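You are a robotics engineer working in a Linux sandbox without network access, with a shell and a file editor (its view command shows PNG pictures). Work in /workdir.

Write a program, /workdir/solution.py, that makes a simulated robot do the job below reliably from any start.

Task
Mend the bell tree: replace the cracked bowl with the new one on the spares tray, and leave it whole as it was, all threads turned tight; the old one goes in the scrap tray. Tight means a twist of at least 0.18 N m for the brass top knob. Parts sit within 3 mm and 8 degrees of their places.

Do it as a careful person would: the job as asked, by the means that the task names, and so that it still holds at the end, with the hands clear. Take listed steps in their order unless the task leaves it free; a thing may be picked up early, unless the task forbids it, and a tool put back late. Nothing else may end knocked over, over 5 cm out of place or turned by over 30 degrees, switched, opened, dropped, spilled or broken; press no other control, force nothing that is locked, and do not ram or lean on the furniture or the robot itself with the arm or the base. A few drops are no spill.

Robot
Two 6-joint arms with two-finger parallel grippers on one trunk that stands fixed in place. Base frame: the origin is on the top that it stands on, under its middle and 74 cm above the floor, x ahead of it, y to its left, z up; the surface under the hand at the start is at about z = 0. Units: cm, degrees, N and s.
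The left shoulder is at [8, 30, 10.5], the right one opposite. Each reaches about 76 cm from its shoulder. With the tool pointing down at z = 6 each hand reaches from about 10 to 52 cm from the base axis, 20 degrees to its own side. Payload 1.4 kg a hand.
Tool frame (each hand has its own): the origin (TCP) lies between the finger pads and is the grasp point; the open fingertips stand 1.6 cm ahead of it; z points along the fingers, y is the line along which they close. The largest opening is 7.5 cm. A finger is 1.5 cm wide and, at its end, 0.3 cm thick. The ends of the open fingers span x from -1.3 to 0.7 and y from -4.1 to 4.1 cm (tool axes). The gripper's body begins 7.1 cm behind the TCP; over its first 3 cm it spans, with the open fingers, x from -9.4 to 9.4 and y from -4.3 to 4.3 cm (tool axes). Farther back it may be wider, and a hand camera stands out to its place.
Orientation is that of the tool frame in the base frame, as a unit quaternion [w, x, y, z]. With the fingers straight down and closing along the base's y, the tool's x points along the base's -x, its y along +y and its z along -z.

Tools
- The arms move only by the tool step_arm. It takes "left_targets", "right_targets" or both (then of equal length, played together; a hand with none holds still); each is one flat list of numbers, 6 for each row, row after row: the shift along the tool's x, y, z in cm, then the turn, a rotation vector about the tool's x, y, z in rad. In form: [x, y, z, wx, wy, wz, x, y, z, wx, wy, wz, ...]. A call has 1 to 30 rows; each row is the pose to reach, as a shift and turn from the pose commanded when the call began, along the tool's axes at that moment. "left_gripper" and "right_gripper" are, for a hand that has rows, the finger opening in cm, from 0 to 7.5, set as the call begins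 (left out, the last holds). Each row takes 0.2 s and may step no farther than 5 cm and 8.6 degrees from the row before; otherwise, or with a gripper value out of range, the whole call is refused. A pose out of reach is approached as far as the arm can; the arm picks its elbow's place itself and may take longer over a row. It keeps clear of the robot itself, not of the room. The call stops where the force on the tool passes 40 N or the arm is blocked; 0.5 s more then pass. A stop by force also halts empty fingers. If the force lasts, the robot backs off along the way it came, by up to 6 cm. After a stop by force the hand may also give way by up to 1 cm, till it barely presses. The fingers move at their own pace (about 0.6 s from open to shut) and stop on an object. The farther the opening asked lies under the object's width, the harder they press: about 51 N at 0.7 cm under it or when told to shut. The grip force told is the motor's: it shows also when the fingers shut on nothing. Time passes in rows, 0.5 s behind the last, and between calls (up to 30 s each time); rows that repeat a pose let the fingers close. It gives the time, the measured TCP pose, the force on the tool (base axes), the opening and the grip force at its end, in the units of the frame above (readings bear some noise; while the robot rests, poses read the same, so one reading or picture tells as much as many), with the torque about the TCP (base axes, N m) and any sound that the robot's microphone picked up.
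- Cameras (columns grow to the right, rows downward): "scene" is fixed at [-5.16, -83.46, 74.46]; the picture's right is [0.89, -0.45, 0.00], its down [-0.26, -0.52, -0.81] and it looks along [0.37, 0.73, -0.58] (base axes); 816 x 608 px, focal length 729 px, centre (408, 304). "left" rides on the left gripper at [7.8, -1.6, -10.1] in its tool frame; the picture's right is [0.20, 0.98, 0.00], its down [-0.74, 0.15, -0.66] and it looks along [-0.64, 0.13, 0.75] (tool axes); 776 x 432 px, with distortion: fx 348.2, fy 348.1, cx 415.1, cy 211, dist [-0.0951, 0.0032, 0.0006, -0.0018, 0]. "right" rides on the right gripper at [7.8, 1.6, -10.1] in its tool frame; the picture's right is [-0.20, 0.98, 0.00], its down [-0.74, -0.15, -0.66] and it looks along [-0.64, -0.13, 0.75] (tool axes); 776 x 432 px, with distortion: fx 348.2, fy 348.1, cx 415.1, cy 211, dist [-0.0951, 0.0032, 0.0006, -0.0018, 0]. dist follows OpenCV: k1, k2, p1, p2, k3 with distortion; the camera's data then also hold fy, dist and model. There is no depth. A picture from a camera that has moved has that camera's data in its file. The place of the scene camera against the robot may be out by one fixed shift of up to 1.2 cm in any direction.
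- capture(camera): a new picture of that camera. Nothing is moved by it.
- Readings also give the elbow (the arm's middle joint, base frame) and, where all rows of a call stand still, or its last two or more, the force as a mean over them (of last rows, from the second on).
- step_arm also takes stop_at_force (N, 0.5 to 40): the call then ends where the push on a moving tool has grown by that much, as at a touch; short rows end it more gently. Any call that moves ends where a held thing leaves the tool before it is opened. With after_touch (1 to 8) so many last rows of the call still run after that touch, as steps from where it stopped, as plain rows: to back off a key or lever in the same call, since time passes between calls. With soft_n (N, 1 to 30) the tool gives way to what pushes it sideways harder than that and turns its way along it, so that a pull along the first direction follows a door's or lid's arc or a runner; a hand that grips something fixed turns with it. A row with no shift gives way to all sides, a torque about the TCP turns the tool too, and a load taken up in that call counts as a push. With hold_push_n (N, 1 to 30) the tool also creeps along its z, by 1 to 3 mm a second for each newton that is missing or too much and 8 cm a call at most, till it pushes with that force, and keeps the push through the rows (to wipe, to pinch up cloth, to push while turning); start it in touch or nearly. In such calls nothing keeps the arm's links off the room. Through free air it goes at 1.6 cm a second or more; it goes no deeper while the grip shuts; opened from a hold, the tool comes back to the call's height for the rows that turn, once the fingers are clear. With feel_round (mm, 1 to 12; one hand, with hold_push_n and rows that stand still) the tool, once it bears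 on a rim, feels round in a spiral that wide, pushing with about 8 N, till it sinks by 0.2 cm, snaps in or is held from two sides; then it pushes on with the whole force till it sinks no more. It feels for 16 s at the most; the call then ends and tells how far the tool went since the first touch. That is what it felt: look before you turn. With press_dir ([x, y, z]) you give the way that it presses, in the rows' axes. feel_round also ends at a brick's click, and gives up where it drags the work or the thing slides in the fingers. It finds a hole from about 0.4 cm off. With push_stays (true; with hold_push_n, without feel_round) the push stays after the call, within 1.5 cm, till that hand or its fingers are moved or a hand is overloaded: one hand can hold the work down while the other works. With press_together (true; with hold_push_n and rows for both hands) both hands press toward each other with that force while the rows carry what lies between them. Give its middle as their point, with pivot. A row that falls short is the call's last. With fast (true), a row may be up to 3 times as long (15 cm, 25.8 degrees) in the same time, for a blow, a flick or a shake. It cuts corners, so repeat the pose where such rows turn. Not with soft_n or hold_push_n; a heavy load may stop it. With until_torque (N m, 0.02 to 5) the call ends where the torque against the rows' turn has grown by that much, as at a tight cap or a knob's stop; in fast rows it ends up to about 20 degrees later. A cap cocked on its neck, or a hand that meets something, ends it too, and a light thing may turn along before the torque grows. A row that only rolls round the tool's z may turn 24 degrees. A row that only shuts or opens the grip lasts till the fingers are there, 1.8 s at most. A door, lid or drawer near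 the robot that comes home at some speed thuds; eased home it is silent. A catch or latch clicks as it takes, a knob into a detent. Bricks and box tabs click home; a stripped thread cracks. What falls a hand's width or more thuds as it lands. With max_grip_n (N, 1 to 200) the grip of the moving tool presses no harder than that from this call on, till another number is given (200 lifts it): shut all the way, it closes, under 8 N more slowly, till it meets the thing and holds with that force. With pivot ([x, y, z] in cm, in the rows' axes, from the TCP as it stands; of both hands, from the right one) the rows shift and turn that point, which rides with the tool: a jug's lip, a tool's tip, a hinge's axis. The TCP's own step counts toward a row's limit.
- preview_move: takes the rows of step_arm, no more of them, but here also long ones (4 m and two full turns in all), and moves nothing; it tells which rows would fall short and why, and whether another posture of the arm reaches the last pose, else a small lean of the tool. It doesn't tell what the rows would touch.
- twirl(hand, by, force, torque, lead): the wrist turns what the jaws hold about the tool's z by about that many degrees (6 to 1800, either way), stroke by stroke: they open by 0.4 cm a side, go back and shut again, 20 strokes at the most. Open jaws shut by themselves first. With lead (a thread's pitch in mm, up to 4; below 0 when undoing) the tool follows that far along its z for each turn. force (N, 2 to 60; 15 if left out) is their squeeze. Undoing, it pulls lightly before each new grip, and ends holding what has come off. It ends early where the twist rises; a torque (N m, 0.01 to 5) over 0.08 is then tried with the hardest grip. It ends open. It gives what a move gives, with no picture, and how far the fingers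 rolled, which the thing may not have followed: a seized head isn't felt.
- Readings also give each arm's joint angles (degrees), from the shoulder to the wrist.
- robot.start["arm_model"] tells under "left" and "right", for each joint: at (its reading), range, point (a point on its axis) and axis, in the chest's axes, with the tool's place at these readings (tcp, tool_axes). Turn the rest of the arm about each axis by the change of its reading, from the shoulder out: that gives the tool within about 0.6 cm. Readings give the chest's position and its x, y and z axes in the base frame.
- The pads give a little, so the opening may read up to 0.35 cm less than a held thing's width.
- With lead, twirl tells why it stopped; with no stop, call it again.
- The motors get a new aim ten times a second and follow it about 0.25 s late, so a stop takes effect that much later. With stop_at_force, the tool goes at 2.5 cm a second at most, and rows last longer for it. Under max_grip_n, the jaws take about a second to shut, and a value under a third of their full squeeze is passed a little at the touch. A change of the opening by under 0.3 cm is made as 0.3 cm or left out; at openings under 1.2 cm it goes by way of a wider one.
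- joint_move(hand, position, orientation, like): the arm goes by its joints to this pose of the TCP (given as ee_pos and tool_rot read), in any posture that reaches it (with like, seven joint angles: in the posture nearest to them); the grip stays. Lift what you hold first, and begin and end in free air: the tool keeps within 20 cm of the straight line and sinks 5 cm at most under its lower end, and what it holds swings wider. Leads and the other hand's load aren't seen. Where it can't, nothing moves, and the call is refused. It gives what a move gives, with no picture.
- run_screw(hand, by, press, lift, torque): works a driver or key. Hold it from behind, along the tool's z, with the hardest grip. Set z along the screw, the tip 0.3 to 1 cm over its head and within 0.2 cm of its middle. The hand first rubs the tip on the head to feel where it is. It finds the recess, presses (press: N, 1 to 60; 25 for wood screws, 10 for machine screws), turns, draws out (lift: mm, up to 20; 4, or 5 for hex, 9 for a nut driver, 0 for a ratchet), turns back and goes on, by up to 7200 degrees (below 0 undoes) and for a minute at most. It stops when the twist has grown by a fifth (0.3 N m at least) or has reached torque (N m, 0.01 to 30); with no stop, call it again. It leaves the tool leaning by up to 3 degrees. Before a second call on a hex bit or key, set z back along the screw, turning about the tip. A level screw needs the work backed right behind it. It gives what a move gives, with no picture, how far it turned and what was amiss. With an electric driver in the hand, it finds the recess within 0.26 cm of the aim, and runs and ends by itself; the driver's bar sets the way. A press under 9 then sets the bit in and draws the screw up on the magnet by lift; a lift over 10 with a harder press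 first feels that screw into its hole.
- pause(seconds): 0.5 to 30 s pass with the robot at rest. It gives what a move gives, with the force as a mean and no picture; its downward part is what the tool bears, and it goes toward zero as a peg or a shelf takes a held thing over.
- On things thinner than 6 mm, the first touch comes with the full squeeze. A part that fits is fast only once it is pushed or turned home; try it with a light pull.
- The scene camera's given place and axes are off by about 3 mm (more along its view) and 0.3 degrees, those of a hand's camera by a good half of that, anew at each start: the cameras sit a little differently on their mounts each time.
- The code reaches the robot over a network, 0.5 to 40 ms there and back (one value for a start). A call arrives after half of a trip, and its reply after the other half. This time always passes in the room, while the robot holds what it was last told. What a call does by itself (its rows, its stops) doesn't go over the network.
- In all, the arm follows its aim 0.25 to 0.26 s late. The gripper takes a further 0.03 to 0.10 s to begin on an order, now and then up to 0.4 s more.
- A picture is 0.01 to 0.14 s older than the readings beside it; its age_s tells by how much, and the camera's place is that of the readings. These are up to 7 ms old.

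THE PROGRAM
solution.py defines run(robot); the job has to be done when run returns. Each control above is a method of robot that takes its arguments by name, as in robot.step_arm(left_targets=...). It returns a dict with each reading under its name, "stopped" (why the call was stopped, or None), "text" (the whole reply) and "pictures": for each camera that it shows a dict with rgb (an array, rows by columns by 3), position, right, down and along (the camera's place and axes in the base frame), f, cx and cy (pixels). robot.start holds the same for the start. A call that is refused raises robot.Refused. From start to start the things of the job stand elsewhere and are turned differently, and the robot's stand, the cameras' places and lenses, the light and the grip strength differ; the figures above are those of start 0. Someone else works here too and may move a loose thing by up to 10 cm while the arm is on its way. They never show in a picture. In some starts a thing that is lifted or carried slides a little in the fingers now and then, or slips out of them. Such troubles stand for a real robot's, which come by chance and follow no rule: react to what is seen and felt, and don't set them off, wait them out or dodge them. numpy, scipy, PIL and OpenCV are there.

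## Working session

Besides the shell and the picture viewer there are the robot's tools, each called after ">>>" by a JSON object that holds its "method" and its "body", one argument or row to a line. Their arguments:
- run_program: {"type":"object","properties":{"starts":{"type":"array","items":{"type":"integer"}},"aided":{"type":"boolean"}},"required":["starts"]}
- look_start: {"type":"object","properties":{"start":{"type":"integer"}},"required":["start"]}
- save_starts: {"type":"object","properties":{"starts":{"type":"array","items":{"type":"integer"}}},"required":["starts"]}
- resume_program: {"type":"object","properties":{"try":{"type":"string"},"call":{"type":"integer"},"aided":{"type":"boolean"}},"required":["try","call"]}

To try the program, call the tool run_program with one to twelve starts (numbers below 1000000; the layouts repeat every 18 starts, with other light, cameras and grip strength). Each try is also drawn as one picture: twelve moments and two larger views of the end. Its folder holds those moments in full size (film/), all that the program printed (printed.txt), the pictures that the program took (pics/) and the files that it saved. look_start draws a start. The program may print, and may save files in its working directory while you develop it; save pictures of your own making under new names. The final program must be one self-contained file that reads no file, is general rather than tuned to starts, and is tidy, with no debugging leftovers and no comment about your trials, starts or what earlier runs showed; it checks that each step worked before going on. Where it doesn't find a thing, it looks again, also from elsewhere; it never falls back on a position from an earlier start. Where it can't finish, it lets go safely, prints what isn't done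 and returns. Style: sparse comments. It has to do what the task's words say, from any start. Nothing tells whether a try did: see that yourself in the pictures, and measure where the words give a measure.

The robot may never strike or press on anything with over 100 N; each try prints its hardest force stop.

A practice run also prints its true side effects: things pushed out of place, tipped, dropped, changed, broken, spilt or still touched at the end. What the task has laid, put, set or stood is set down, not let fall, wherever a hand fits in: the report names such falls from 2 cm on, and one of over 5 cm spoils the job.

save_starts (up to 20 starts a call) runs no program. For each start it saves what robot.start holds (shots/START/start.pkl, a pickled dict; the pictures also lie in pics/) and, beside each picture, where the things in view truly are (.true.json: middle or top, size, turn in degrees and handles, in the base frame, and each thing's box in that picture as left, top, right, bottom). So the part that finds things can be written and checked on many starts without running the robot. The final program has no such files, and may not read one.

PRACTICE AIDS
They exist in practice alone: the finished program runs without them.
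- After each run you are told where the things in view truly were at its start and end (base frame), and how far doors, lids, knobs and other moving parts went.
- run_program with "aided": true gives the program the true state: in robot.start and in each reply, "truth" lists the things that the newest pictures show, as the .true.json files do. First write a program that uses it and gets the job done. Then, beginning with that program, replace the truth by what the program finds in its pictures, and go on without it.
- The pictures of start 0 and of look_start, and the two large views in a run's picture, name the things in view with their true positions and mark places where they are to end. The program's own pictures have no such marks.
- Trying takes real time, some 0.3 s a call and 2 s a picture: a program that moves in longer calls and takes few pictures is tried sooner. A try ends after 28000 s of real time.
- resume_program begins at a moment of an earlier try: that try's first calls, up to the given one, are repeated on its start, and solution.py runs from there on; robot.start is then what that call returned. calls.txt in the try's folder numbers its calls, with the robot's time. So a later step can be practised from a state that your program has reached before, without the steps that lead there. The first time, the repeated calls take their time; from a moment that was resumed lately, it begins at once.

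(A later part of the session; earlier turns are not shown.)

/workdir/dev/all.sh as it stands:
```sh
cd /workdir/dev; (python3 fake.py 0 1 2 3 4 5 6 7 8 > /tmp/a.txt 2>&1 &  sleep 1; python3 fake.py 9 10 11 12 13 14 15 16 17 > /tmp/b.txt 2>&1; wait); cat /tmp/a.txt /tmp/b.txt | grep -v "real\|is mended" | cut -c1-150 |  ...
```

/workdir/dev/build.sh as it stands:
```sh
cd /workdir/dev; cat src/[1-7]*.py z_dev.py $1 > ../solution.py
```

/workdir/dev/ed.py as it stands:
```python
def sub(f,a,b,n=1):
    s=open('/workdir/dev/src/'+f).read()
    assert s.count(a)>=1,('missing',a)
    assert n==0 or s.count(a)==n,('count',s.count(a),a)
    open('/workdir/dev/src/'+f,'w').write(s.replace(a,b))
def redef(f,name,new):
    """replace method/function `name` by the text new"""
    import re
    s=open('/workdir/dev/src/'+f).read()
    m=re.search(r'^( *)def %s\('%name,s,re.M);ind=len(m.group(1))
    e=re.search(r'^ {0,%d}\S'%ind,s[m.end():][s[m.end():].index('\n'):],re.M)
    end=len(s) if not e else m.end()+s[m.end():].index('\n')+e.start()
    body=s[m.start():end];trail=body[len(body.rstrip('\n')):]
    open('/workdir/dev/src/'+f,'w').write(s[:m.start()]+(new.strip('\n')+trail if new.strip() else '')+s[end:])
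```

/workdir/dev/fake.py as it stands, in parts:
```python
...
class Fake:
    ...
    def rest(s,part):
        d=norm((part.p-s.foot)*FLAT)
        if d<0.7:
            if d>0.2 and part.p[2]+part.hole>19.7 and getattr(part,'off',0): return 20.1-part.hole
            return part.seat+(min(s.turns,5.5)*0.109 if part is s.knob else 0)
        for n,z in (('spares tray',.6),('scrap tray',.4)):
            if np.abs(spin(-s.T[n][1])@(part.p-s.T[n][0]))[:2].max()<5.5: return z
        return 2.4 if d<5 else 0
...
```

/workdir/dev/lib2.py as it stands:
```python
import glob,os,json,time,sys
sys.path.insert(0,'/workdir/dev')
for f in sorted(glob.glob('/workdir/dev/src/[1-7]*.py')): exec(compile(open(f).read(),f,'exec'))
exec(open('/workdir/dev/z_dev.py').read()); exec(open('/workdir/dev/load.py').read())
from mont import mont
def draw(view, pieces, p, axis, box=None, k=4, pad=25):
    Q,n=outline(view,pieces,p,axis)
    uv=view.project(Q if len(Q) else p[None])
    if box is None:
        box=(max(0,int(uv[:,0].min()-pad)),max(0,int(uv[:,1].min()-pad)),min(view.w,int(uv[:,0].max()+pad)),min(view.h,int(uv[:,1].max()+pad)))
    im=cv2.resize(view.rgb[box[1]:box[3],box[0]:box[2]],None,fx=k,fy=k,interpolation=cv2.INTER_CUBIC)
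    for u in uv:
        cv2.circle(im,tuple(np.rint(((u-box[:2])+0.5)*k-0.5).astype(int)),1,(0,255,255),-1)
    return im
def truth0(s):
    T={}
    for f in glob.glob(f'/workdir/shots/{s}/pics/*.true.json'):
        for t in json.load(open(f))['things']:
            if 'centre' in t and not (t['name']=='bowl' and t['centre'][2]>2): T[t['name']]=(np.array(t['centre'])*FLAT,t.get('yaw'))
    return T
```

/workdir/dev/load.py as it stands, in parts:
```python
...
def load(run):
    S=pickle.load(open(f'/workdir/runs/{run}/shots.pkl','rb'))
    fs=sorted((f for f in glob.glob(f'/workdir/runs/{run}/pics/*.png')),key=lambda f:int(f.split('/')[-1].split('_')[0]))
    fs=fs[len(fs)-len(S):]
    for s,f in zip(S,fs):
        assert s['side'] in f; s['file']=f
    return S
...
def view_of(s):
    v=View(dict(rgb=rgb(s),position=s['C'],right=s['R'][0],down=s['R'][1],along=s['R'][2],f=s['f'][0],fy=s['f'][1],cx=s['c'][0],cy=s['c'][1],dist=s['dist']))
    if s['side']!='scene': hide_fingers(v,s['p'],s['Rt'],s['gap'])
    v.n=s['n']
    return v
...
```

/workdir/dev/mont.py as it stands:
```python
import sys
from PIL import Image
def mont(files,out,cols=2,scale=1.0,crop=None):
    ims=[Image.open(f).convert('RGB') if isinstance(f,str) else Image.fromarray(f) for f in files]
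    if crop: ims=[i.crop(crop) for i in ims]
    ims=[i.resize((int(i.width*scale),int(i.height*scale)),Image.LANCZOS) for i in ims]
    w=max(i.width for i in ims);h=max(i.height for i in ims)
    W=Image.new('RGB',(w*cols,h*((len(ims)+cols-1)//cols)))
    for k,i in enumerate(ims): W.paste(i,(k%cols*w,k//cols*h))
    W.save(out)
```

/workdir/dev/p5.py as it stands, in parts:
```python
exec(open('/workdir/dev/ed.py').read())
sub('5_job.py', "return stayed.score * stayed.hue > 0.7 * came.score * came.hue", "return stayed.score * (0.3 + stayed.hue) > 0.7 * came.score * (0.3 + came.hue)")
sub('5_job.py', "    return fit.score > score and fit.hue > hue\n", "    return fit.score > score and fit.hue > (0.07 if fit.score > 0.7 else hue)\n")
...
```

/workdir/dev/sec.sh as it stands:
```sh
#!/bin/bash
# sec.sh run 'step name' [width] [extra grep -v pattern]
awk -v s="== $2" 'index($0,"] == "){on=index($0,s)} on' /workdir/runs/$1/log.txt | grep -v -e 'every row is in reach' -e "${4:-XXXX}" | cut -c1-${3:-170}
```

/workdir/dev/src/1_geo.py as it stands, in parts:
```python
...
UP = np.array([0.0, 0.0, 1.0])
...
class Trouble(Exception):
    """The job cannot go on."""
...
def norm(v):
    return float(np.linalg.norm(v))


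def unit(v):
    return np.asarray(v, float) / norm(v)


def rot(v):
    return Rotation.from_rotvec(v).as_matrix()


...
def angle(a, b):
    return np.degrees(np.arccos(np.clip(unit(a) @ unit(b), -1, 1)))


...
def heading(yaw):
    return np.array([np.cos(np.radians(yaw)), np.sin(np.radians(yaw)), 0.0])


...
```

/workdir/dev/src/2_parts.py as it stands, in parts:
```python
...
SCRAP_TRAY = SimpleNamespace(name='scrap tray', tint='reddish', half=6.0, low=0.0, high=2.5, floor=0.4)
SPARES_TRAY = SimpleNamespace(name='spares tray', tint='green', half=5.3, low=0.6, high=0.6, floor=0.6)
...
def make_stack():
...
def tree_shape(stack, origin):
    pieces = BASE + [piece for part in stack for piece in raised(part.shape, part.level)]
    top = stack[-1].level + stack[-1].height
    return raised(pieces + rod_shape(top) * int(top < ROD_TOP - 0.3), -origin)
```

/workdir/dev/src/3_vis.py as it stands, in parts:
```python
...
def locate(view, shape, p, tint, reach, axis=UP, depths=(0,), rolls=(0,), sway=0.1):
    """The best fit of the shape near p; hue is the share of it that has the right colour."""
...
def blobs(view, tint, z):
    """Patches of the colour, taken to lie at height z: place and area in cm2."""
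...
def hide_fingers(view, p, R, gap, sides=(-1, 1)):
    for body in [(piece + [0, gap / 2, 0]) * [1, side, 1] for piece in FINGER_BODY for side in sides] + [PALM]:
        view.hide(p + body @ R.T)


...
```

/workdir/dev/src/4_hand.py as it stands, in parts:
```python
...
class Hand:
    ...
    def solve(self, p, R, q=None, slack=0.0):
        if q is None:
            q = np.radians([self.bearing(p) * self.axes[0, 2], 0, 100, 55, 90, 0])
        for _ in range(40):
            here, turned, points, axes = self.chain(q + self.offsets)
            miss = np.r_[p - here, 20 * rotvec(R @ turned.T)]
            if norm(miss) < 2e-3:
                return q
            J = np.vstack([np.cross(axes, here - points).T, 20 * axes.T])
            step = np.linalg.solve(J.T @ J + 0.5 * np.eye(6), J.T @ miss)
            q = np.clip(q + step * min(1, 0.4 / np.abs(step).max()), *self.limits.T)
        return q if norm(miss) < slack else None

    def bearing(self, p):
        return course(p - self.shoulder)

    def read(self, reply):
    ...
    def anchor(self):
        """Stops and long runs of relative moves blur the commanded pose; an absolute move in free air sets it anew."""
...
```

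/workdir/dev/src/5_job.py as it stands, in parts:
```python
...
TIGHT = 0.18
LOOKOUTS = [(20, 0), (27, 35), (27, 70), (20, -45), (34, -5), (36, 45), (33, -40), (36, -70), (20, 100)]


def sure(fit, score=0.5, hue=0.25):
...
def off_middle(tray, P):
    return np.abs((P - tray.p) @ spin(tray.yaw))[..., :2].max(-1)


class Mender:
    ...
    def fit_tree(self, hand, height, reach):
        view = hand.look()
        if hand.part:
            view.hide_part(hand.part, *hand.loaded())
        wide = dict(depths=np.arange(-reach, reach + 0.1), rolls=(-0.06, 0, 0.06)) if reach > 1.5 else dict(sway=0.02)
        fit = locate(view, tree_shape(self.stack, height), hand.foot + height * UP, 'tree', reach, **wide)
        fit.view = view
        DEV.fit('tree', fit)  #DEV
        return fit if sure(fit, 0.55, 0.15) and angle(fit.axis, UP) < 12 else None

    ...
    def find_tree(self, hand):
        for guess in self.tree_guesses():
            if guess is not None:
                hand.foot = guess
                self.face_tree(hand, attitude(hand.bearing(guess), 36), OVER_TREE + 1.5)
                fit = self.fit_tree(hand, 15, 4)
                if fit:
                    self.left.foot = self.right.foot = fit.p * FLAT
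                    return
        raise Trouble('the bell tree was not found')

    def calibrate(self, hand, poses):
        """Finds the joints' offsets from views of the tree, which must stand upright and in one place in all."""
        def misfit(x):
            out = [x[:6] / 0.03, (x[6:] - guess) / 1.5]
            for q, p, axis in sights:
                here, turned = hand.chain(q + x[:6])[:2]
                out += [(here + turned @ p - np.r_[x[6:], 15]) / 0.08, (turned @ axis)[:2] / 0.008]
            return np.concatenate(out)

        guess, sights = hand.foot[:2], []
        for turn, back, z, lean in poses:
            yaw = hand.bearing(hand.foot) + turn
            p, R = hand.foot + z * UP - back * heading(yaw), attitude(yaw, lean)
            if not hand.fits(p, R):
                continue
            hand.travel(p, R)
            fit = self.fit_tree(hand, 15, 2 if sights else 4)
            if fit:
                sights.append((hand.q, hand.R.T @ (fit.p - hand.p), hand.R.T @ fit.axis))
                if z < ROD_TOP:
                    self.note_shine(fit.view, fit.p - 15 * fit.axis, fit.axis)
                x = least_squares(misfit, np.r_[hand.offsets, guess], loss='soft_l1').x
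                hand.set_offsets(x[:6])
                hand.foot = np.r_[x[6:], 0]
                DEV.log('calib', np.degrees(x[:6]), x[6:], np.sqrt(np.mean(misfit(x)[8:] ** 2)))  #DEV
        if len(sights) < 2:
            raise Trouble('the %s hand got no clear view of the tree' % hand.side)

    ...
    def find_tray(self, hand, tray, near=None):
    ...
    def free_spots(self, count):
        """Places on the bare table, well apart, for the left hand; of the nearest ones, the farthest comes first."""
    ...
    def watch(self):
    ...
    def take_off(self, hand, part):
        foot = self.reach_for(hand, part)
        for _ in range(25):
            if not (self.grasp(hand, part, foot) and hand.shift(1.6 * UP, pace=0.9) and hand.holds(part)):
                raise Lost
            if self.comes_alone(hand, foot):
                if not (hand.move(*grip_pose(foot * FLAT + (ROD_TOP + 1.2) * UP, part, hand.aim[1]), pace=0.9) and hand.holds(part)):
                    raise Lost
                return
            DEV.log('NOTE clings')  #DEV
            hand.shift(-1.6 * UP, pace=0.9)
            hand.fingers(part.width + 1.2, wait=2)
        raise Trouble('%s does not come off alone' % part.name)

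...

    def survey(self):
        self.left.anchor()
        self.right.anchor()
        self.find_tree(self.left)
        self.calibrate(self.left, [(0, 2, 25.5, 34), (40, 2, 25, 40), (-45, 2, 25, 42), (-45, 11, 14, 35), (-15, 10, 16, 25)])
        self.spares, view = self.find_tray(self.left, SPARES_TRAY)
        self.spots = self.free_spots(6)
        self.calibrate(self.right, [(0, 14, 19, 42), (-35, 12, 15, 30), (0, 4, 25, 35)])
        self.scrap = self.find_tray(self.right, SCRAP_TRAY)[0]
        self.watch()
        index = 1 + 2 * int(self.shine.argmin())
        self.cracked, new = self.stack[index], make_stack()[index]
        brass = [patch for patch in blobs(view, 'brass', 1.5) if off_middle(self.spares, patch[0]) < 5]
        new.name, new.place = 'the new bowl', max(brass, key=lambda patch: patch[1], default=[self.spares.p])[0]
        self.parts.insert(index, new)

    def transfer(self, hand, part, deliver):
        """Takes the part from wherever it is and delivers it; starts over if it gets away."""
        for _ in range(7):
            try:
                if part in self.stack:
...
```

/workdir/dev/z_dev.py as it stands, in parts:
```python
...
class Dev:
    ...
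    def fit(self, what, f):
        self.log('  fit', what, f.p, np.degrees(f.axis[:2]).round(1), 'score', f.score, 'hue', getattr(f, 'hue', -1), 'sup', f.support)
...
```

View /workdir/pics/z.png

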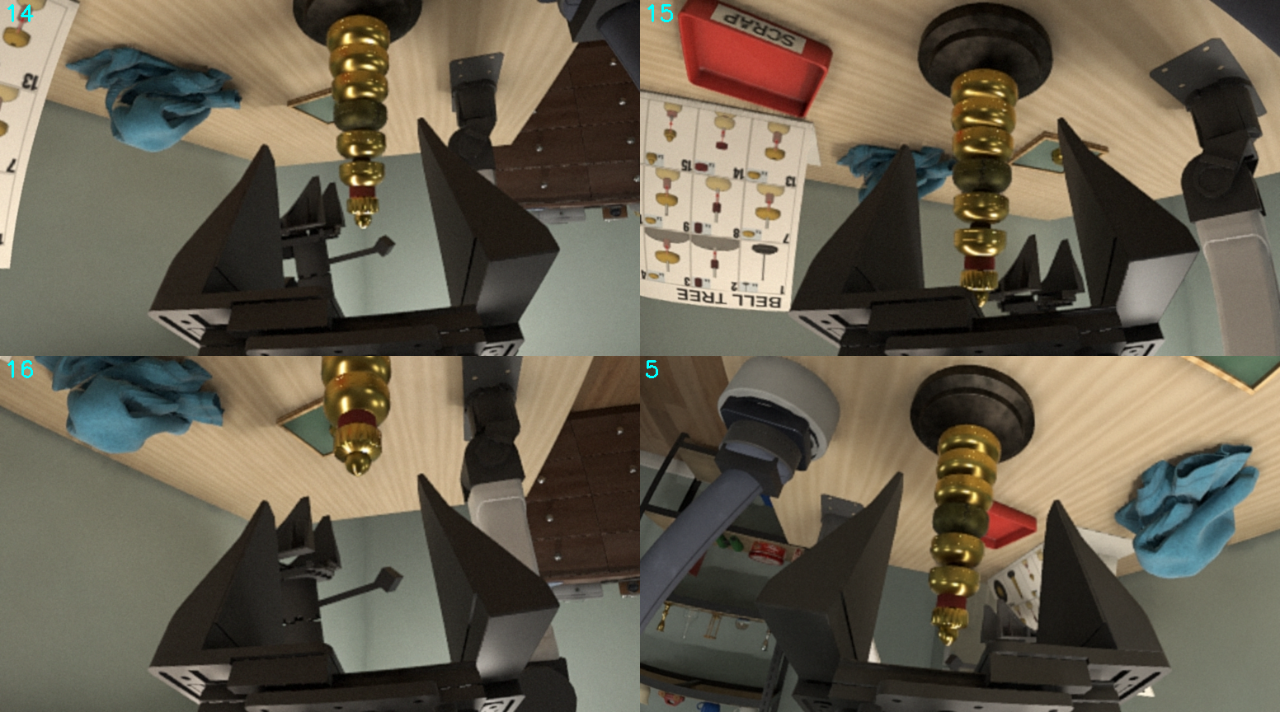

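```bash
cd /workdir/dev; cat load.py; cat > t24.py <<'EOF'
exec(open('/workdir/dev/lib2.py').read())
stack=make_stack();shape=tree_shape(stack,15)
def old(view,p,reach=4):
    return locate(view,shape,p,'tree',reach,depths=np.arange(-reach,reach+.1),rolls=(-.06,0,.06))
def new(view,p,reach=5):
    f=locate(view,shape,p,'tree',reach,depths=np.arange(-reach,reach+.1),rolls=np.arange(-3,4)*0.055)
    g=locate(view,shape,f.p,'tree',3,f.axis,(-2,-1,0,1,2),(-.03,0,.03))
    return max(f,g,key=lambda f:f.score)
def new1(view,p,reach=5):
    return locate(view,shape,p,'tree',reach,depths=np.arange(-reach,reach+.1),rolls=np.arange(-3,4)*0.055)
S=load('018_start62')
for n in (14,15,16):
    v=view_of(S[n]);hide_fingers(v,S[n]['p'],S[n]['Rt'],S[n]['gap'])
    for fn in (old,new1,new):
        t=time.time();f=fn(v,S[n]['foot']+15*UP);print(n,fn.__name__,f.p,np.degrees(f.axis[:2]),round(f.score,2),round(f.hue,2),round(time.time()-t,1))
rng=np.random.default_rng(0);res=[]
for s in (55,56,57,58,59,60,61,63,64,65,66):
    S=load('018_start%d'%s)
    ids=[x['n'] for x in S if x['side']=='right'][:3]+[1,4]
    for n in ids:
        v=view_of(S[n]);hide_fingers(v,S[n]['p'],S[n]['Rt'],S[n]['gap'])
        ref=new(v,S[n]['foot']+15*UP)
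        if ref.score<0.6: print('noref',s,n,ref.score);continue
        C0,R0=v.C.copy(),v.R.copy()
        for k in range(2):
            T=rot(np.radians(rng.uniform(6,10))*heading(rng.uniform(0,360)))@rot(np.cross(ref.axis,UP))
            v.C=ref.p+T@(C0-ref.p);v.R=R0@T.T
            p=ref.p+unit(rng.normal(size=3))*rng.uniform(2,4.5)
            r=[(lambda f:(norm(f.p-ref.p)<0.5,f.score>0.55))(fn(v,p)) for fn in (old,new1,new)]
            res.append([[a and b,b and not a] for a,b in r])
print(np.mean(res,0),len(res))
EOF
python3 t24.py
```

```text
import glob, pickle
from PIL import Image
def load(run):
    S=pickle.load(open(f'/workdir/runs/{run}/shots.pkl','rb'))
    fs=sorted((f for f in glob.glob(f'/workdir/runs/{run}/pics/*.png')),key=lambda f:int(f.split('/')[-1].split('_')[0]))
    fs=fs[len(fs)-len(S):]
    for s,f in zip(S,fs):
        assert s['side'] in f; s['file']=f
    return S
def rgb(s): return np.array(Image.open(s['file']).convert('RGB'))
def view_of(s):
    v=View(dict(rgb=rgb(s),position=s['C'],right=s['R'][0],down=s['R'][1],along=s['R'][2],f=s['f'][0],fy=s['f'][1],cx=s['c'][0],cy=s['c'][1],dist=s['dist']))
    if s['side']!='scene': hide_fingers(v,s['p'],s['Rt'],s['gap'])
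    v.n=s['n']
    return v
def crop(s,P,half=60,k=3):
    v=view_of(s);uv=v.project(P)
    M=np.array([[-k,0,half*k+k*uv[0]],[0,-k,half*k+k*uv[1]]],float)
    return cv2.warpAffine(v.rgb,M,(int(2*half*k),int(2*half*k)),flags=cv2.INTER_CUBIC)
14 old [16.96  5.55 14.18] [ 4.03 -6.32] 0.52 0.72 0.8
14 new1 [17.64  6.3  16.27] [ 5.87 -4.43] 0.74 0.8 1.8
14 new [17.64  6.3  16.27] [ 5.87 -4.43] 0.74 0.8 2.2
15 old [20.73  8.01 12.13] [ 1.39 -2.22] 0.49 0.61 0.9
15 new1 [17.39  5.6  15.55] [ 3.8  -6.12] 0.73 0.67 1.9
15 new [17.39  5.6  15.55] [ 3.8  -6.12] 0.73 0.67 2.6
16 old [16.35  6.88 15.94] [ 5.5  -3.38] 0.76 0.88 0.8
16 new1 [16.35  6.88 15.93] [ 5.52 -3.36] 0.76 0.88 1.9
16 new [16.35  6.88 15.93] [ 5.52 -3.36] 0.76 0.88 2.3Traceback (most recent call last):
  File "/workdir/dev/t24.py", line 21, in <module>
    v=view_of(S[n]);hide_fingers(v,S[n]['p'],S[n]['Rt'],S[n]['gap'])
                                   ~~~~^^^^^
KeyError: 'p'
```

```bash
cd /workdir/dev; sed -i "s/\[:3\]+\[1,4\]/[:3]+[x['n'] for x in S if x['side']=='left'][0:4:3]/" t24.py; python3 t24.py | tail -8
```

```text
15 new [17.39  5.6  15.55] [ 3.8  -6.12] 0.73 0.67 2.6
16 old [16.35  6.88 15.94] [ 5.5  -3.38] 0.76 0.88 0.8
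16 new1 [16.35  6.88 15.93] [ 5.52 -3.36] 0.76 0.88 1.8
16 new [16.35  6.88 15.93] [ 5.52 -3.36] 0.76 0.88 2.3
noref 59 5 0.0
[[0.81 0.01]
 [0.94 0.  ]
 [0.94 0.  ]] 108
```

```bash
cd /workdir/dev; for s in 58 56 63 61 55 57; do echo $s; ./sec.sh 018_start$s 'taking off the collar' 200 'preview|shot' | grep -E "mv|clings" | awk '/landing/{exit} {print}' | grep -E "gap 2\.|clings" | grep -E " (19|20)\.[0-9 ]*\] err|clings" | cut -c1-150; done
```

```text
58
[118 191 535s]     mv l [24.79  9.53 20.15] err [-0.    0.04  0.08] [0.  0.1 0.1] F [-0.6 -0.8 -0.8] Tz 0.01 gap 2.16 31.1
[120 192 542s] NOTE clings
[121 193 547s]     mv l [24.79  9.53 20.15] err [0.02 0.03 0.08] [0.  0.1 0.1] F [ 0.8 -1.2  2.4] Tz 0.03 gap 2.16 30.9
[123 196 562s]     mv l [24.79  9.53 20.15] err [-0.   0.1 -0. ] [0.  0.  0.1] F [-0.3 -0.7 -0.6] Tz 0.01 gap 2.18 31.1
[125 197 569s] NOTE clings
[126 198 574s]     mv l [24.79  9.53 20.15] err [0.05 0.03 0.02] [0.1 0.1 0.2] F [ 1.3 -1.4  1.7] Tz 0.01 gap 2.18 31.0
[128 201 590s]     mv l [24.79  9.53 20.15] err [ 0.11 -0.06  0.02] [-0.   0.   0.2] F [ 0.  -1.3  2.7] Tz -0.01 gap 2.18 25.5
[130 202 599s] NOTE clings
[131 204 603s]     mv l [24.79  9.53 20.15] err [0.08 0.06 0.04] [0.1 0.1 0.2] F [ 1.1 -2.   2.6] Tz -0.02 gap 2.18 25.6
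[133 207 622s]     mv l [24.79  9.53 20.15] err [0.04 0.02 0.03] [0.2 0.1 0.1] F [-0.3  0.1  0.4] Tz -0.01 gap 2.18 30.9
[135 208 629s] NOTE clings
[136 209 635s]     mv l [24.79  9.53 20.15] err [0.07 0.01 0.03] [0.3 0.1 0.1] F [ 1.5 -1.3  3.9] Tz 0.0 gap 2.18 30.5
[138 212 647s]     mv l [24.79  9.53 20.15] err [-0.05  0.15 -0.02] [0.2 0.1 0.1] F [-1.2  0.  -0.2] Tz 0.07 gap 2.18 25.6
[140 213 653s] NOTE clings
[141 214 659s]     mv l [24.79  9.53 20.15] err [-0.02  0.06 -0.01] [0.4 0.4 0.1] F [ 1.3 -1.4  1.4] Tz -0.03 gap 2.18 26.4
[143 217 678s]     mv l [24.79  9.53 20.15] err [-0.09  0.11  0.08] [0.2 0.1 0.1] F [0.  0.3 0.2] Tz 0.01 gap 2.16 31.0
[145 218 685s] NOTE clings
[146 219 688s]     mv l [24.79  9.53 20.15] err [-0.02  0.07  0.06] [0.6 0.4 0.1] F [ 0.7 -1.8  2.9] Tz -0.03 gap 2.16 30.5
[148 223 707s]     mv l [24.79  9.53 20.15] err [-0.02  0.11  0.07] [ 0.1 -0.   0.1] F [ 0.5 -0.4  0.9] Tz 0.01 gap 2.18 26.4
[150 224 714s] NOTE clings
[151 225 717s]     mv l [24.79  9.53 20.15] err [0.04 0.04 0.07] [0.2 0.1 0.1] F [ 1.5 -1.4  3.5] Tz 0.01 gap 2.18 26.1
[153 228 738s]     mv l [24.79  9.53 20.15] err [ 0.11 -0.03  0.07] [-0.1 -0.1  0. ] F [ 0.3 -0.6  1.6] Tz 0.0 gap 2.18 25.9
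56
[125 194 530s]     mv l [22.33 -0.12 20.12] err [-0.05 -0.01  0.04] [ 0.2  0.3 -0. ] F [ 0.4 -0.6  0.4] Tz 0.05 gap 2.11 29.3
[127 196 536s] NOTE clings
[128 197 539s]     mv l [22.33 -0.12 20.12] err [ 0.01 -0.03  0.06] [0.4 0.2 0.1] F [ 1.5 -3.2  2.6] Tz 0.05 gap 2.11 29.9
[130 200 554s]     mv l [22.33 -0.12 20.12] err [ 0.05 -0.04  0.02] [0.3 0.3 0.2] F [ 0.5 -1.   0.1] Tz -0.02 gap 2.11 26.1
[132 201 561s] NOTE clings
[133 202 565s]     mv l [22.33 -0.12 20.12] err [-0.02 -0.14  0.02] [ 0.3  0.2 -0.1] F [ 3.  -4.5  5.9] Tz -0.13 gap 2.11 26.8
[135 205 590s]     mv l [22.33 -0.12 20.12] err [-0.03 -0.09 -0.03] [0.3 0.1 0. ] F [ 1.1 -0.7  2.3] Tz 0.01 gap 2.05 28.6
63
[117 201 550s]     mv l [24.76 15.35 20.13] err [-0.06  0.03  0.02] [ 0.2 -0.   0.2] F [-0.9 -0.1  0.6] Tz 0.03 gap 2.18 31.0
[119 202 557s] NOTE clings
[120 203 561s]     mv l [24.76 15.35 20.13] err [-0.01 -0.01  0.03] [0.4 0.2 0.2] F [ 0.9 -1.5  3. ] Tz 0.02 gap 2.18 31.1
[122 206 575s]     mv l [24.76 15.35 20.13] err [-0.06  0.05 -0.01] [ 0.1  0.1 -0.1] F [-0.7 -0.8  0. ] Tz 0.04 gap 2.18 31.8
[124 207 581s] NOTE clings
[125 208 585s]     mv l [24.76 15.35 20.13] err [-0.03 -0.04 -0.  ] [ 0.2  0.2 -0. ] F [0.7 1.6 5.1] Tz -0.07 gap 2.18 31.3
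[127 212 598s]     mv l [24.76 15.35 20.13] err [-0.03 -0.03  0.02] [0.3 0.2 0.1] F [ 0.3  0.  -0.3] Tz -0.03 gap 2.18 26.3
61
[120 192 525s]     mv l [23.19  6.01 20.09] err [-0.14 -0.01 -0.02] [ 0.2 -0.1  0.1] F [0.  1.1 0. ] Tz 0.01 gap 2.11 28.6
[122 192 530s] NOTE clings
[123 194 533s]     mv l [23.19  6.01 20.09] err [-0.07 -0.08 -0.02] [ 0.4 -0.   0.3] F [ 2.2 -4.9  5.8] Tz -0.01 gap 2.15 29.0
[125 197 547s]     mv l [23.19  6.01 20.09] err [-0.08 -0.07 -0.07] [ 0.2  0.  -0. ] F [-0.2 -0.9 -0.4] Tz -0.01 gap 2.11 26.5
55
[126 207 599s]     mv l [17.43  4.36 20.16] err [ 0.01 -0.06  0.03] [ 0.  -0.1 -0.1] F [0.7 0.3 0.5] Tz -0.02 gap 2.02 29.5
57
[115 198 531s]     mv l [16.66  5.88 20.08] err [-0.01 -0.09 -0.14] [ 0.2 -0.1 -0.1] F [ 0.6 -0.6  0.3] Tz -0.02 gap 2.13 27.8
```

```bash
cd /workdir/dev; cat > p6.py <<'EOF'
exec(open('/workdir/dev/ed.py').read())
sub('5_job.py', "wide = dict(depths=np.arange(-reach, reach + 0.1), rolls=(-0.06, 0, 0.06)) if reach > 1.5 else dict(sway=0.02)",
 "wide = dict(depths=np.arange(-reach, reach + 0.1), rolls=0.055 * np.arange(-3, 4)) if reach > 1.5 else dict(sway=0.02)")
sub('5_job.py', "angle(fit.axis, UP) < 12 else None", "angle(fit.axis, UP) < 14 else None")
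sub('5_job.py', "fit = self.fit_tree(hand, 15, 4)", "fit = self.fit_tree(hand, 15, 5)")
sub('5_job.py', "fit = self.fit_tree(hand, 15, 2 if sights else 4)", "fit = self.fit_tree(hand, 15, 5)")
sub('5_job.py', """        for turn, back, z, lean in poses:
            yaw = hand.bearing(hand.foot) + turn
""", """        for n, (turn, back, z, lean) in enumerate(poses + SPARE_POSES):
            if n >= len(poses) and len(sights) >= 3:
                break
            yaw = hand.bearing(hand.foot) + turn
""")
sub('5_job.py', "(20, 100)]\n", "(20, 100)]\nSPARE_POSES = [(-15, 14, 19, 42), (-20, 4, 25, 38), (15, 14, 19, 42), (20, 4, 25, 38)]\n")
sub('5_job.py', "for _ in range(25):", "for _ in range(40):")
redef('5_job.py', 'survey', '''
    def survey(self):
        self.left.anchor()
        self.right.anchor()
        self.find_tree(self.left)
        self.calibrate(self.left, [(0, 2, 25.5, 34), (40, 2, 25, 40), (-45, 2, 25, 42), (-45, 11, 14, 35), (-15, 10, 16, 25)])
        self.left.rest()
        self.calibrate(self.right, [(0, 14, 19, 42), (-35, 12, 15, 30), (0, 4, 25, 35)])
        self.scrap = self.find_tray(self.right, SCRAP_TRAY)[0]
        self.watch()
        if self.shine.min() > -0.3:
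            raise Trouble('no bowl looks cracked')
        index = 1 + 2 * int(self.shine.argmin())
        self.spares, view = self.find_tray(self.left, SPARES_TRAY)
        self.spots = self.free_spots(len(self.stack) - index - 1)
        self.cracked, new = self.stack[index], make_stack()[index]
        brass = [patch for patch in blobs(view, 'brass', 1.5) if off_middle(self.spares, patch[0]) < 5]
        new.name, new.place = 'the new bowl', max(brass, key=lambda patch: patch[1], default=[self.spares.p])[0]
        self.parts.insert(index, new)
''')
EOF
python3 p6.py; for d in ../runs/01[458]_*; do echo $(basename $d) $(grep -c calib $d/log.txt) $(grep " shine" $d/log.txt | tail -1 | sed 's/.*\] \[/[/') $(grep "spares tray" $d/log.txt | grep namespace | head -1 | cut -c1-20) $(grep -E "^\[.*\] (spares|scrap) tray namespace" $d/log.txt | sed 's/.*score=//' | cut -c1-4); done; grep -v preview ../runs/018_start59/log.txt | head -40 | cut -c1-180
```

```text
014_start37 8 [ 0.49 0.51 0.16 -3.68 -0.21 -0.2 ] [25 23 35s] spares t 0.46 0.84 0.35
014_start38 8 [ 0.44 0.49 0.18 -3.74 -0.28 -0.2 ] [25 22 37s] spares t 0.58 0.79 0.87
014_start39 8 [ 0.57 0.47 0.15 -3.94 -0.25 -0.19] [31 28 43s] spares t 0.75 0.52
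014_start40 8 [ 0.45 0.52 0.23 -3.78 -0.27 -0.3 ] [25 22 36s] spares t 0.78 0.81 0.97
014_start41 4 [ 0.27 0.27 0.11 -1.66 -0.11 -0.16] [16 14 25s] spares t 0.76 0.93 0.76
014_start42 8 [ 0.5 0.46 0.23 -3.57 -0.36 -0.31] [25 22 38s] spares t 0.84 1.30 0.67
014_start43 8 [ 0.52 0.5 0.2 -3.63 -0.22 -0.28] [25 23 36s] spares t 0.84 0.99 0.70
014_start44 7 [ 0.3 0.31 0.14 -3.76 -0.24 -0.16] [29 28 44s] spares t 0.61 0.94 0.74
015_start45 6 [ 0.3 0.3 0.12 -2.54 -0.18 -0.27] [19 16 21s] spares t 0.84 1.03
015_start46 8 [ 0.52 0.46 0.18 -3.42 -0.28 -0.22] [26 23 26s] spares t 0.91 1.11 0.85
015_start47 8 [ 0.52 0.55 0.17 -3.46 -0.19 -0.26] [25 22 25s] spares t 0.83 0.98 0.90
015_start48 8 [ 0.45 0.42 0.17 -3.46 -0.2 -0.17] [25 23 26s] spares t 0.81 1.06
015_start49 8 [ 0.44 0.46 0.24 -3.55 -0.32 -0.23] [25 20 24s] spares t 0.88 1.08
015_start50 7 [ 0.47 0.4 0.25 -3.65 -0.32 -0.32] [22 21 24s] spares t 0.75 1.16
015_start51 8 [ 0.39 0.41 0.19 -3.68 -0.22 -0.29] [31 28 34s] spares t 0.76 1.05 0.85
015_start52 8 [ 0.46 0.41 0.15 -3.56 -0.2 -0.2 ] [26 23 26s] spares t 0.84 1.08 0.87
015_start53 8 [ 0.46 0.46 0.14 -3.62 -0.23 -0.27] [26 23 27s] spares t 0.87 1.49
015_start54 8 [ 0.53 0.42 0.18 -3.39 -0.24 -0.29] [26 23 27s] spares t 0.79 1.02 0.82
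018_start55 8 [ 0.35 0.41 0.13 -3.69 -0.22 -0.18] [28 29 45s] spares t 1.27 1.04 0.84
018_start56 8 [ 0.45 0.4 0.18 -3.58 -0.22 -0.23] [25 23 34s] spares t 0.88 1.08 0.86
018_start57 8 [ 0.62 0.52 0.12 -3.55 -0.15 -0.12] [25 27 37s] spares t 0.68 1.02 0.73
018_start58 8 [ 0.51 0.46 0.2 -3.47 -0.25 -0.26] [25 24 39s] spares t 0.84 1.05 0.85
018_start59 4 [ 0.18 0.23 0.09 -1.85 -0.14 -0.14] [16 17 24s] spares t 0.75 1.05 0.85
018_start60 8 [ 0.52 0.4 0.15 -3.48 -0.28 -0.22] [25 25 32s] spares t 0.76 1.05 0.82
018_start61 8 [ 0.39 0.42 0.13 -3.74 -0.17 -0.18] [25 25 32s] spares t 0.84 1.09 0.88
018_start62 7 [ 0.2 0.22 0.1 -1.85 -0.1 -0.11] [31 32 44s] spares t 1.27
018_start63 7 [ 0.48 0.45 0.18 -3.48 -0.25 -0.27] [22 25 34s] spares t 0.69 1.02 0.86
018_start64 8 [ 0.51 0.5 0.18 -3.45 -0.24 -0.27] [25 25 35s] spares t 0.88 1.10 0.87
018_start65 8 [ 0.29 0.34 0.12 -3.33 -0.17 -0.16] [25 25 41s] spares t 0.84 1.10 0.90
018_start66 8 [ 0.5 0.53 0.18 -3.45 -0.26 -0.21] [26 27 38s] spares t 0.87 1.44 0.85
[0 0 0s] == looking the job over []
[1 1 1s] anchor [0. 0. 0.]
[2 2 1s] anchor [0. 0. 0.]
[3 2 2s]   shot 0 scene looking the job over
[5 6 6s]     mv l [13.21 18.79 26.  ] err [ 0.13 -0.13 -0.04] [-0.2  0.4 -0.3] F [ 1.6  0.1 -0.4] Tz 0.02 gap 7.5 0.2
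[6 6 7s]   shot 1 left looking the job over
[6 6 8s]   fit tree [17.07 12.43 14.96] [2.5 0.4] score 0.76 hue 0.87 sup 110.11
[8 8 9s]     mv l [16.01 14.13 25.5 ] err [ 0.14  0.08 -0.17] [ 0.3 -0.1  0.3] F [-1.4  1.9 -7.2] Tz -0.08 gap 7.5 0.1
[9 8 10s]   shot 2 left looking the job over
[9 8 12s]   fit tree [16.97 12.47 15.1 ] [2.1 0.6] score 0.76 hue 0.9 sup 103.9
[9 8 12s] calib [ 0.33 -0.42  0.81 -0.97  1.73 -1.12] [17.8  12.69] 0.22
[11 11 15s]     mv l [14.5  22.13 16.  ] err [0.05 0.16 0.07] [ 0.  -0.3  0.4] F [-2.5 -0.8  2.5] Tz 0.07 gap 7.5 0.1
[12 11 15s]   shot 3 left looking the job over
[12 11 17s]   fit tree [17.83 13.14 14.47] [-0.3 -0.5] score 0.75 hue 0.7 sup 260.23
[12 11 17s] shine [4.41 4.45 4.4  3.36 4.24 4.19] [ 0.09  0.13  0.08 -0.96 -0.08 -0.13]
[12 11 17s] calib [ 0.12 -0.5   0.09  0.08  0.12 -2.63] [17.17 12.82] 1.18
[13 11 18s]   shot 4 scene looking the job over
[15 17 23s]     mv l [23.13 27.99 15.  ] err [-0.03  0.07  0.1 ] [ 0.5 -0.4 -0.2] F [3.3 1.  3.6] Tz -0.11 gap 7.5 0.1
[16 17 24s]   shot 5 left looking the job over
[16 17 24s] spares tray namespace(p=array([31.  , 30.58, -0.  ]), yaw=-2.8, score=0.7520373204843643)
[18 18 25s]     mv l [23.13 27.99 15.  ] err [-0.07  0.13  0.07] [ 0.6 -0.3 -0.2] F [-0.4 -0.1  1.9] Tz -0.04 gap 7.5 0.1
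[19 18 26s]   shot 6 left looking the job over
[21 21 28s]     mv l [25.25 43.48 15.  ] err [-0.12 -0.08  0.03] [0.2 0.5 0.1] F [-2.  -3.5 -2.8] Tz 0.07 gap 7.5 0.0
[22 21 29s]   shot 7 left looking the job over
[24 22 30s]     mv l [14.04 52.08 15.  ] err [ 0.06 -0.03  0.19] [ 0.2  0.  -0.2] F [-0.7 -2.5 -2.1] Tz 0.08 gap 7.5 0.1
[25 22 31s]   shot 8 left looking the job over
[25 22 31s] spots [29.18 42.85  0.  ] [24.07 49.38  0.  ] [17.2  54.02  0.  ] [38.42 41.8   0.  ] [ 9.23 56.3   0.  ] [34.26 49.79  0.  ] [48.18 24.82  0.  ] [48.34 33.7   0.  ] [1
[27 26 33s]     mv r [13.54 -1.11 19.  ] err [-0.09  0.03  0.02] [-0.3  0.2 -0.2] F [1.2 5.7 4.3] Tz -0.07 gap 7.5 0.1
[28 26 34s]   shot 9 right looking the job over
[28 26 37s]   fit tree [17.53 13.33 15.45] [-2.  -0.4] score 0.76 hue 0.76 sup 205.81
[28 26 37s] shine [4.17 4.18 4.1  3.19 4.03 4.08] [ 0.18  0.23  0.09 -1.85 -0.14 -0.14]
[28 26 37s] calib [-0.19 -0.04  0.21  0.51 -1.23  1.23] [17.04 13.11] 0.11
[31 28 39s]     mv r [16.04  9.23 25.  ] err [-0.06 -0.13 -0.04] [ 0.  -0.   0.1] F [-2.1 -8.7 -8.8] Tz 0.0 gap 7.5 0.0
[32 28 39s]   shot 10 right looking the job over
[32 28 40s]   fit tree [17.1  12.98 15.14] [-0.1  0.8] score 0.8 hue 0.91 sup 128.35
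[32 28 40s] calib [-0.14  0.33  0.37 -0.38 -1.16  1.5 ] [17.14 13.43] 0.41
[33 28 41s]   shot 11 scene looking the job over
[35 31 44s]     mv r [ 25.7  -14.44  15.  ] err [ 0.04  0.39 -0.13] [ 0.  -0.2  0.3] F [6.  6.6 4.4] Tz -0.03 gap 7.5 0.1
[36 32 44s] anchor [-0.04  0.   -0.08]
[37 32 45s]   shot 12 right looking the job over
```

```bash
cd /workdir/dev; cat > p7.py <<'EOF'
exec(open('/workdir/dev/ed.py').read())
sub('5_job.py', "        self.spares, view = self.find_tray(self.left, SPARES_TRAY)\n", "")
sub('5_job.py', "        self.left.rest()\n", "        self.spares, view = self.find_tray(self.left, SPARES_TRAY)\n")
EOF
python3 p7.py; bash all.sh 2>&1 | grep -v "fall" | cut -c1-120 | paste - - ; bash build.sh
```

```text
start 0	  t 532 calls 519 pics 115 turns 0.0 scrap [-0.1 -0.2  0.4] bad [('the knob', array([20.4, 10. , 18.8]))]
start 1	  t 536 calls 507 pics 116 turns 0.0 scrap [-0.1  0.3  0.4] bad [('the knob', array([16.5,  4.4, 18.8]))]
start 2	  t 522 calls 502 pics 115 turns 0.0 scrap [-0.1 -0.   0.4] bad [('the knob', array([22.3, -0.1, 18.8]))]
start 3	  t 535 calls 507 pics 115 turns 0.0 scrap [-0.1 -0.2  0.4] bad [('the knob', array([18.1,  5.2, 18.8]))]
start 4	  t 531 calls 506 pics 115 turns 0.0 scrap [-0.2 -0.1  0.4] bad [('the knob', array([23.8,  9.2, 18.8]))]
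start 5	  t 553 calls 548 pics 115 turns 0.0 scrap [-0.2 -0.1  0.4] bad []
start 6	  t 516 calls 506 pics 115 turns 0.0 scrap [-0.1 -0.2  0.4] bad [('the knob', array([26.9,  8.2, 18.8]))]
start 7	  t 528 calls 505 pics 115 turns 0.0 scrap [-0.1 -0.1  0.4] bad [('the knob', array([22.8,  6.1, 18.8]))]
start 8	  t 545 calls 525 pics 115 turns 0.0 scrap [-0.1 -0.   0.4] bad []
start 9	  t 536 calls 512 pics 114 turns 0.0 scrap [-0.1 -0.2  0.4] bad [('the knob', array([23.7, 15.3, 18.8]))]
start 10	  t 531 calls 516 pics 115 turns 0.0 scrap [-0.1 -0.1  0.4] bad [('the knob', array([22.4,  8.9, 18.8]))]
start 11	  t 542 calls 521 pics 115 turns 0.0 scrap [-0.1 -0.1  0.4] bad []
start 12	  t 540 calls 522 pics 115 turns 0.0 scrap [-0.1 -0.1  0.4] bad [('the knob', array([20. ,  8.6, 18.8]))]
start 13	  t 528 calls 504 pics 115 turns 0.0 scrap [-0.  -0.1  0.4] bad [('the knob', array([19.4,  0.2, 18.8]))]
start 14	  t 541 calls 515 pics 115 turns 0.0 scrap [-0.1 -0.1  0.4] bad [('the knob', array([23.3, 13.8, 18.8]))]
start 15	  t 524 calls 504 pics 115 turns 0.0 scrap [-0.1 -0.1  0.4] bad [('the knob', array([24.5,  7.2, 18.8]))]
start 16	  t 536 calls 512 pics 115 turns 0.0 scrap [-0.1 -0.1  0.4] bad [('the knob', array([22.7, -5.2, 18.8]))]
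start 17	  t 524 calls 512 pics 118 turns 0.0 scrap [-0.1 -0.2  0.4] bad [('the knob', array([24.2,  7.2, 18.8]))]
```

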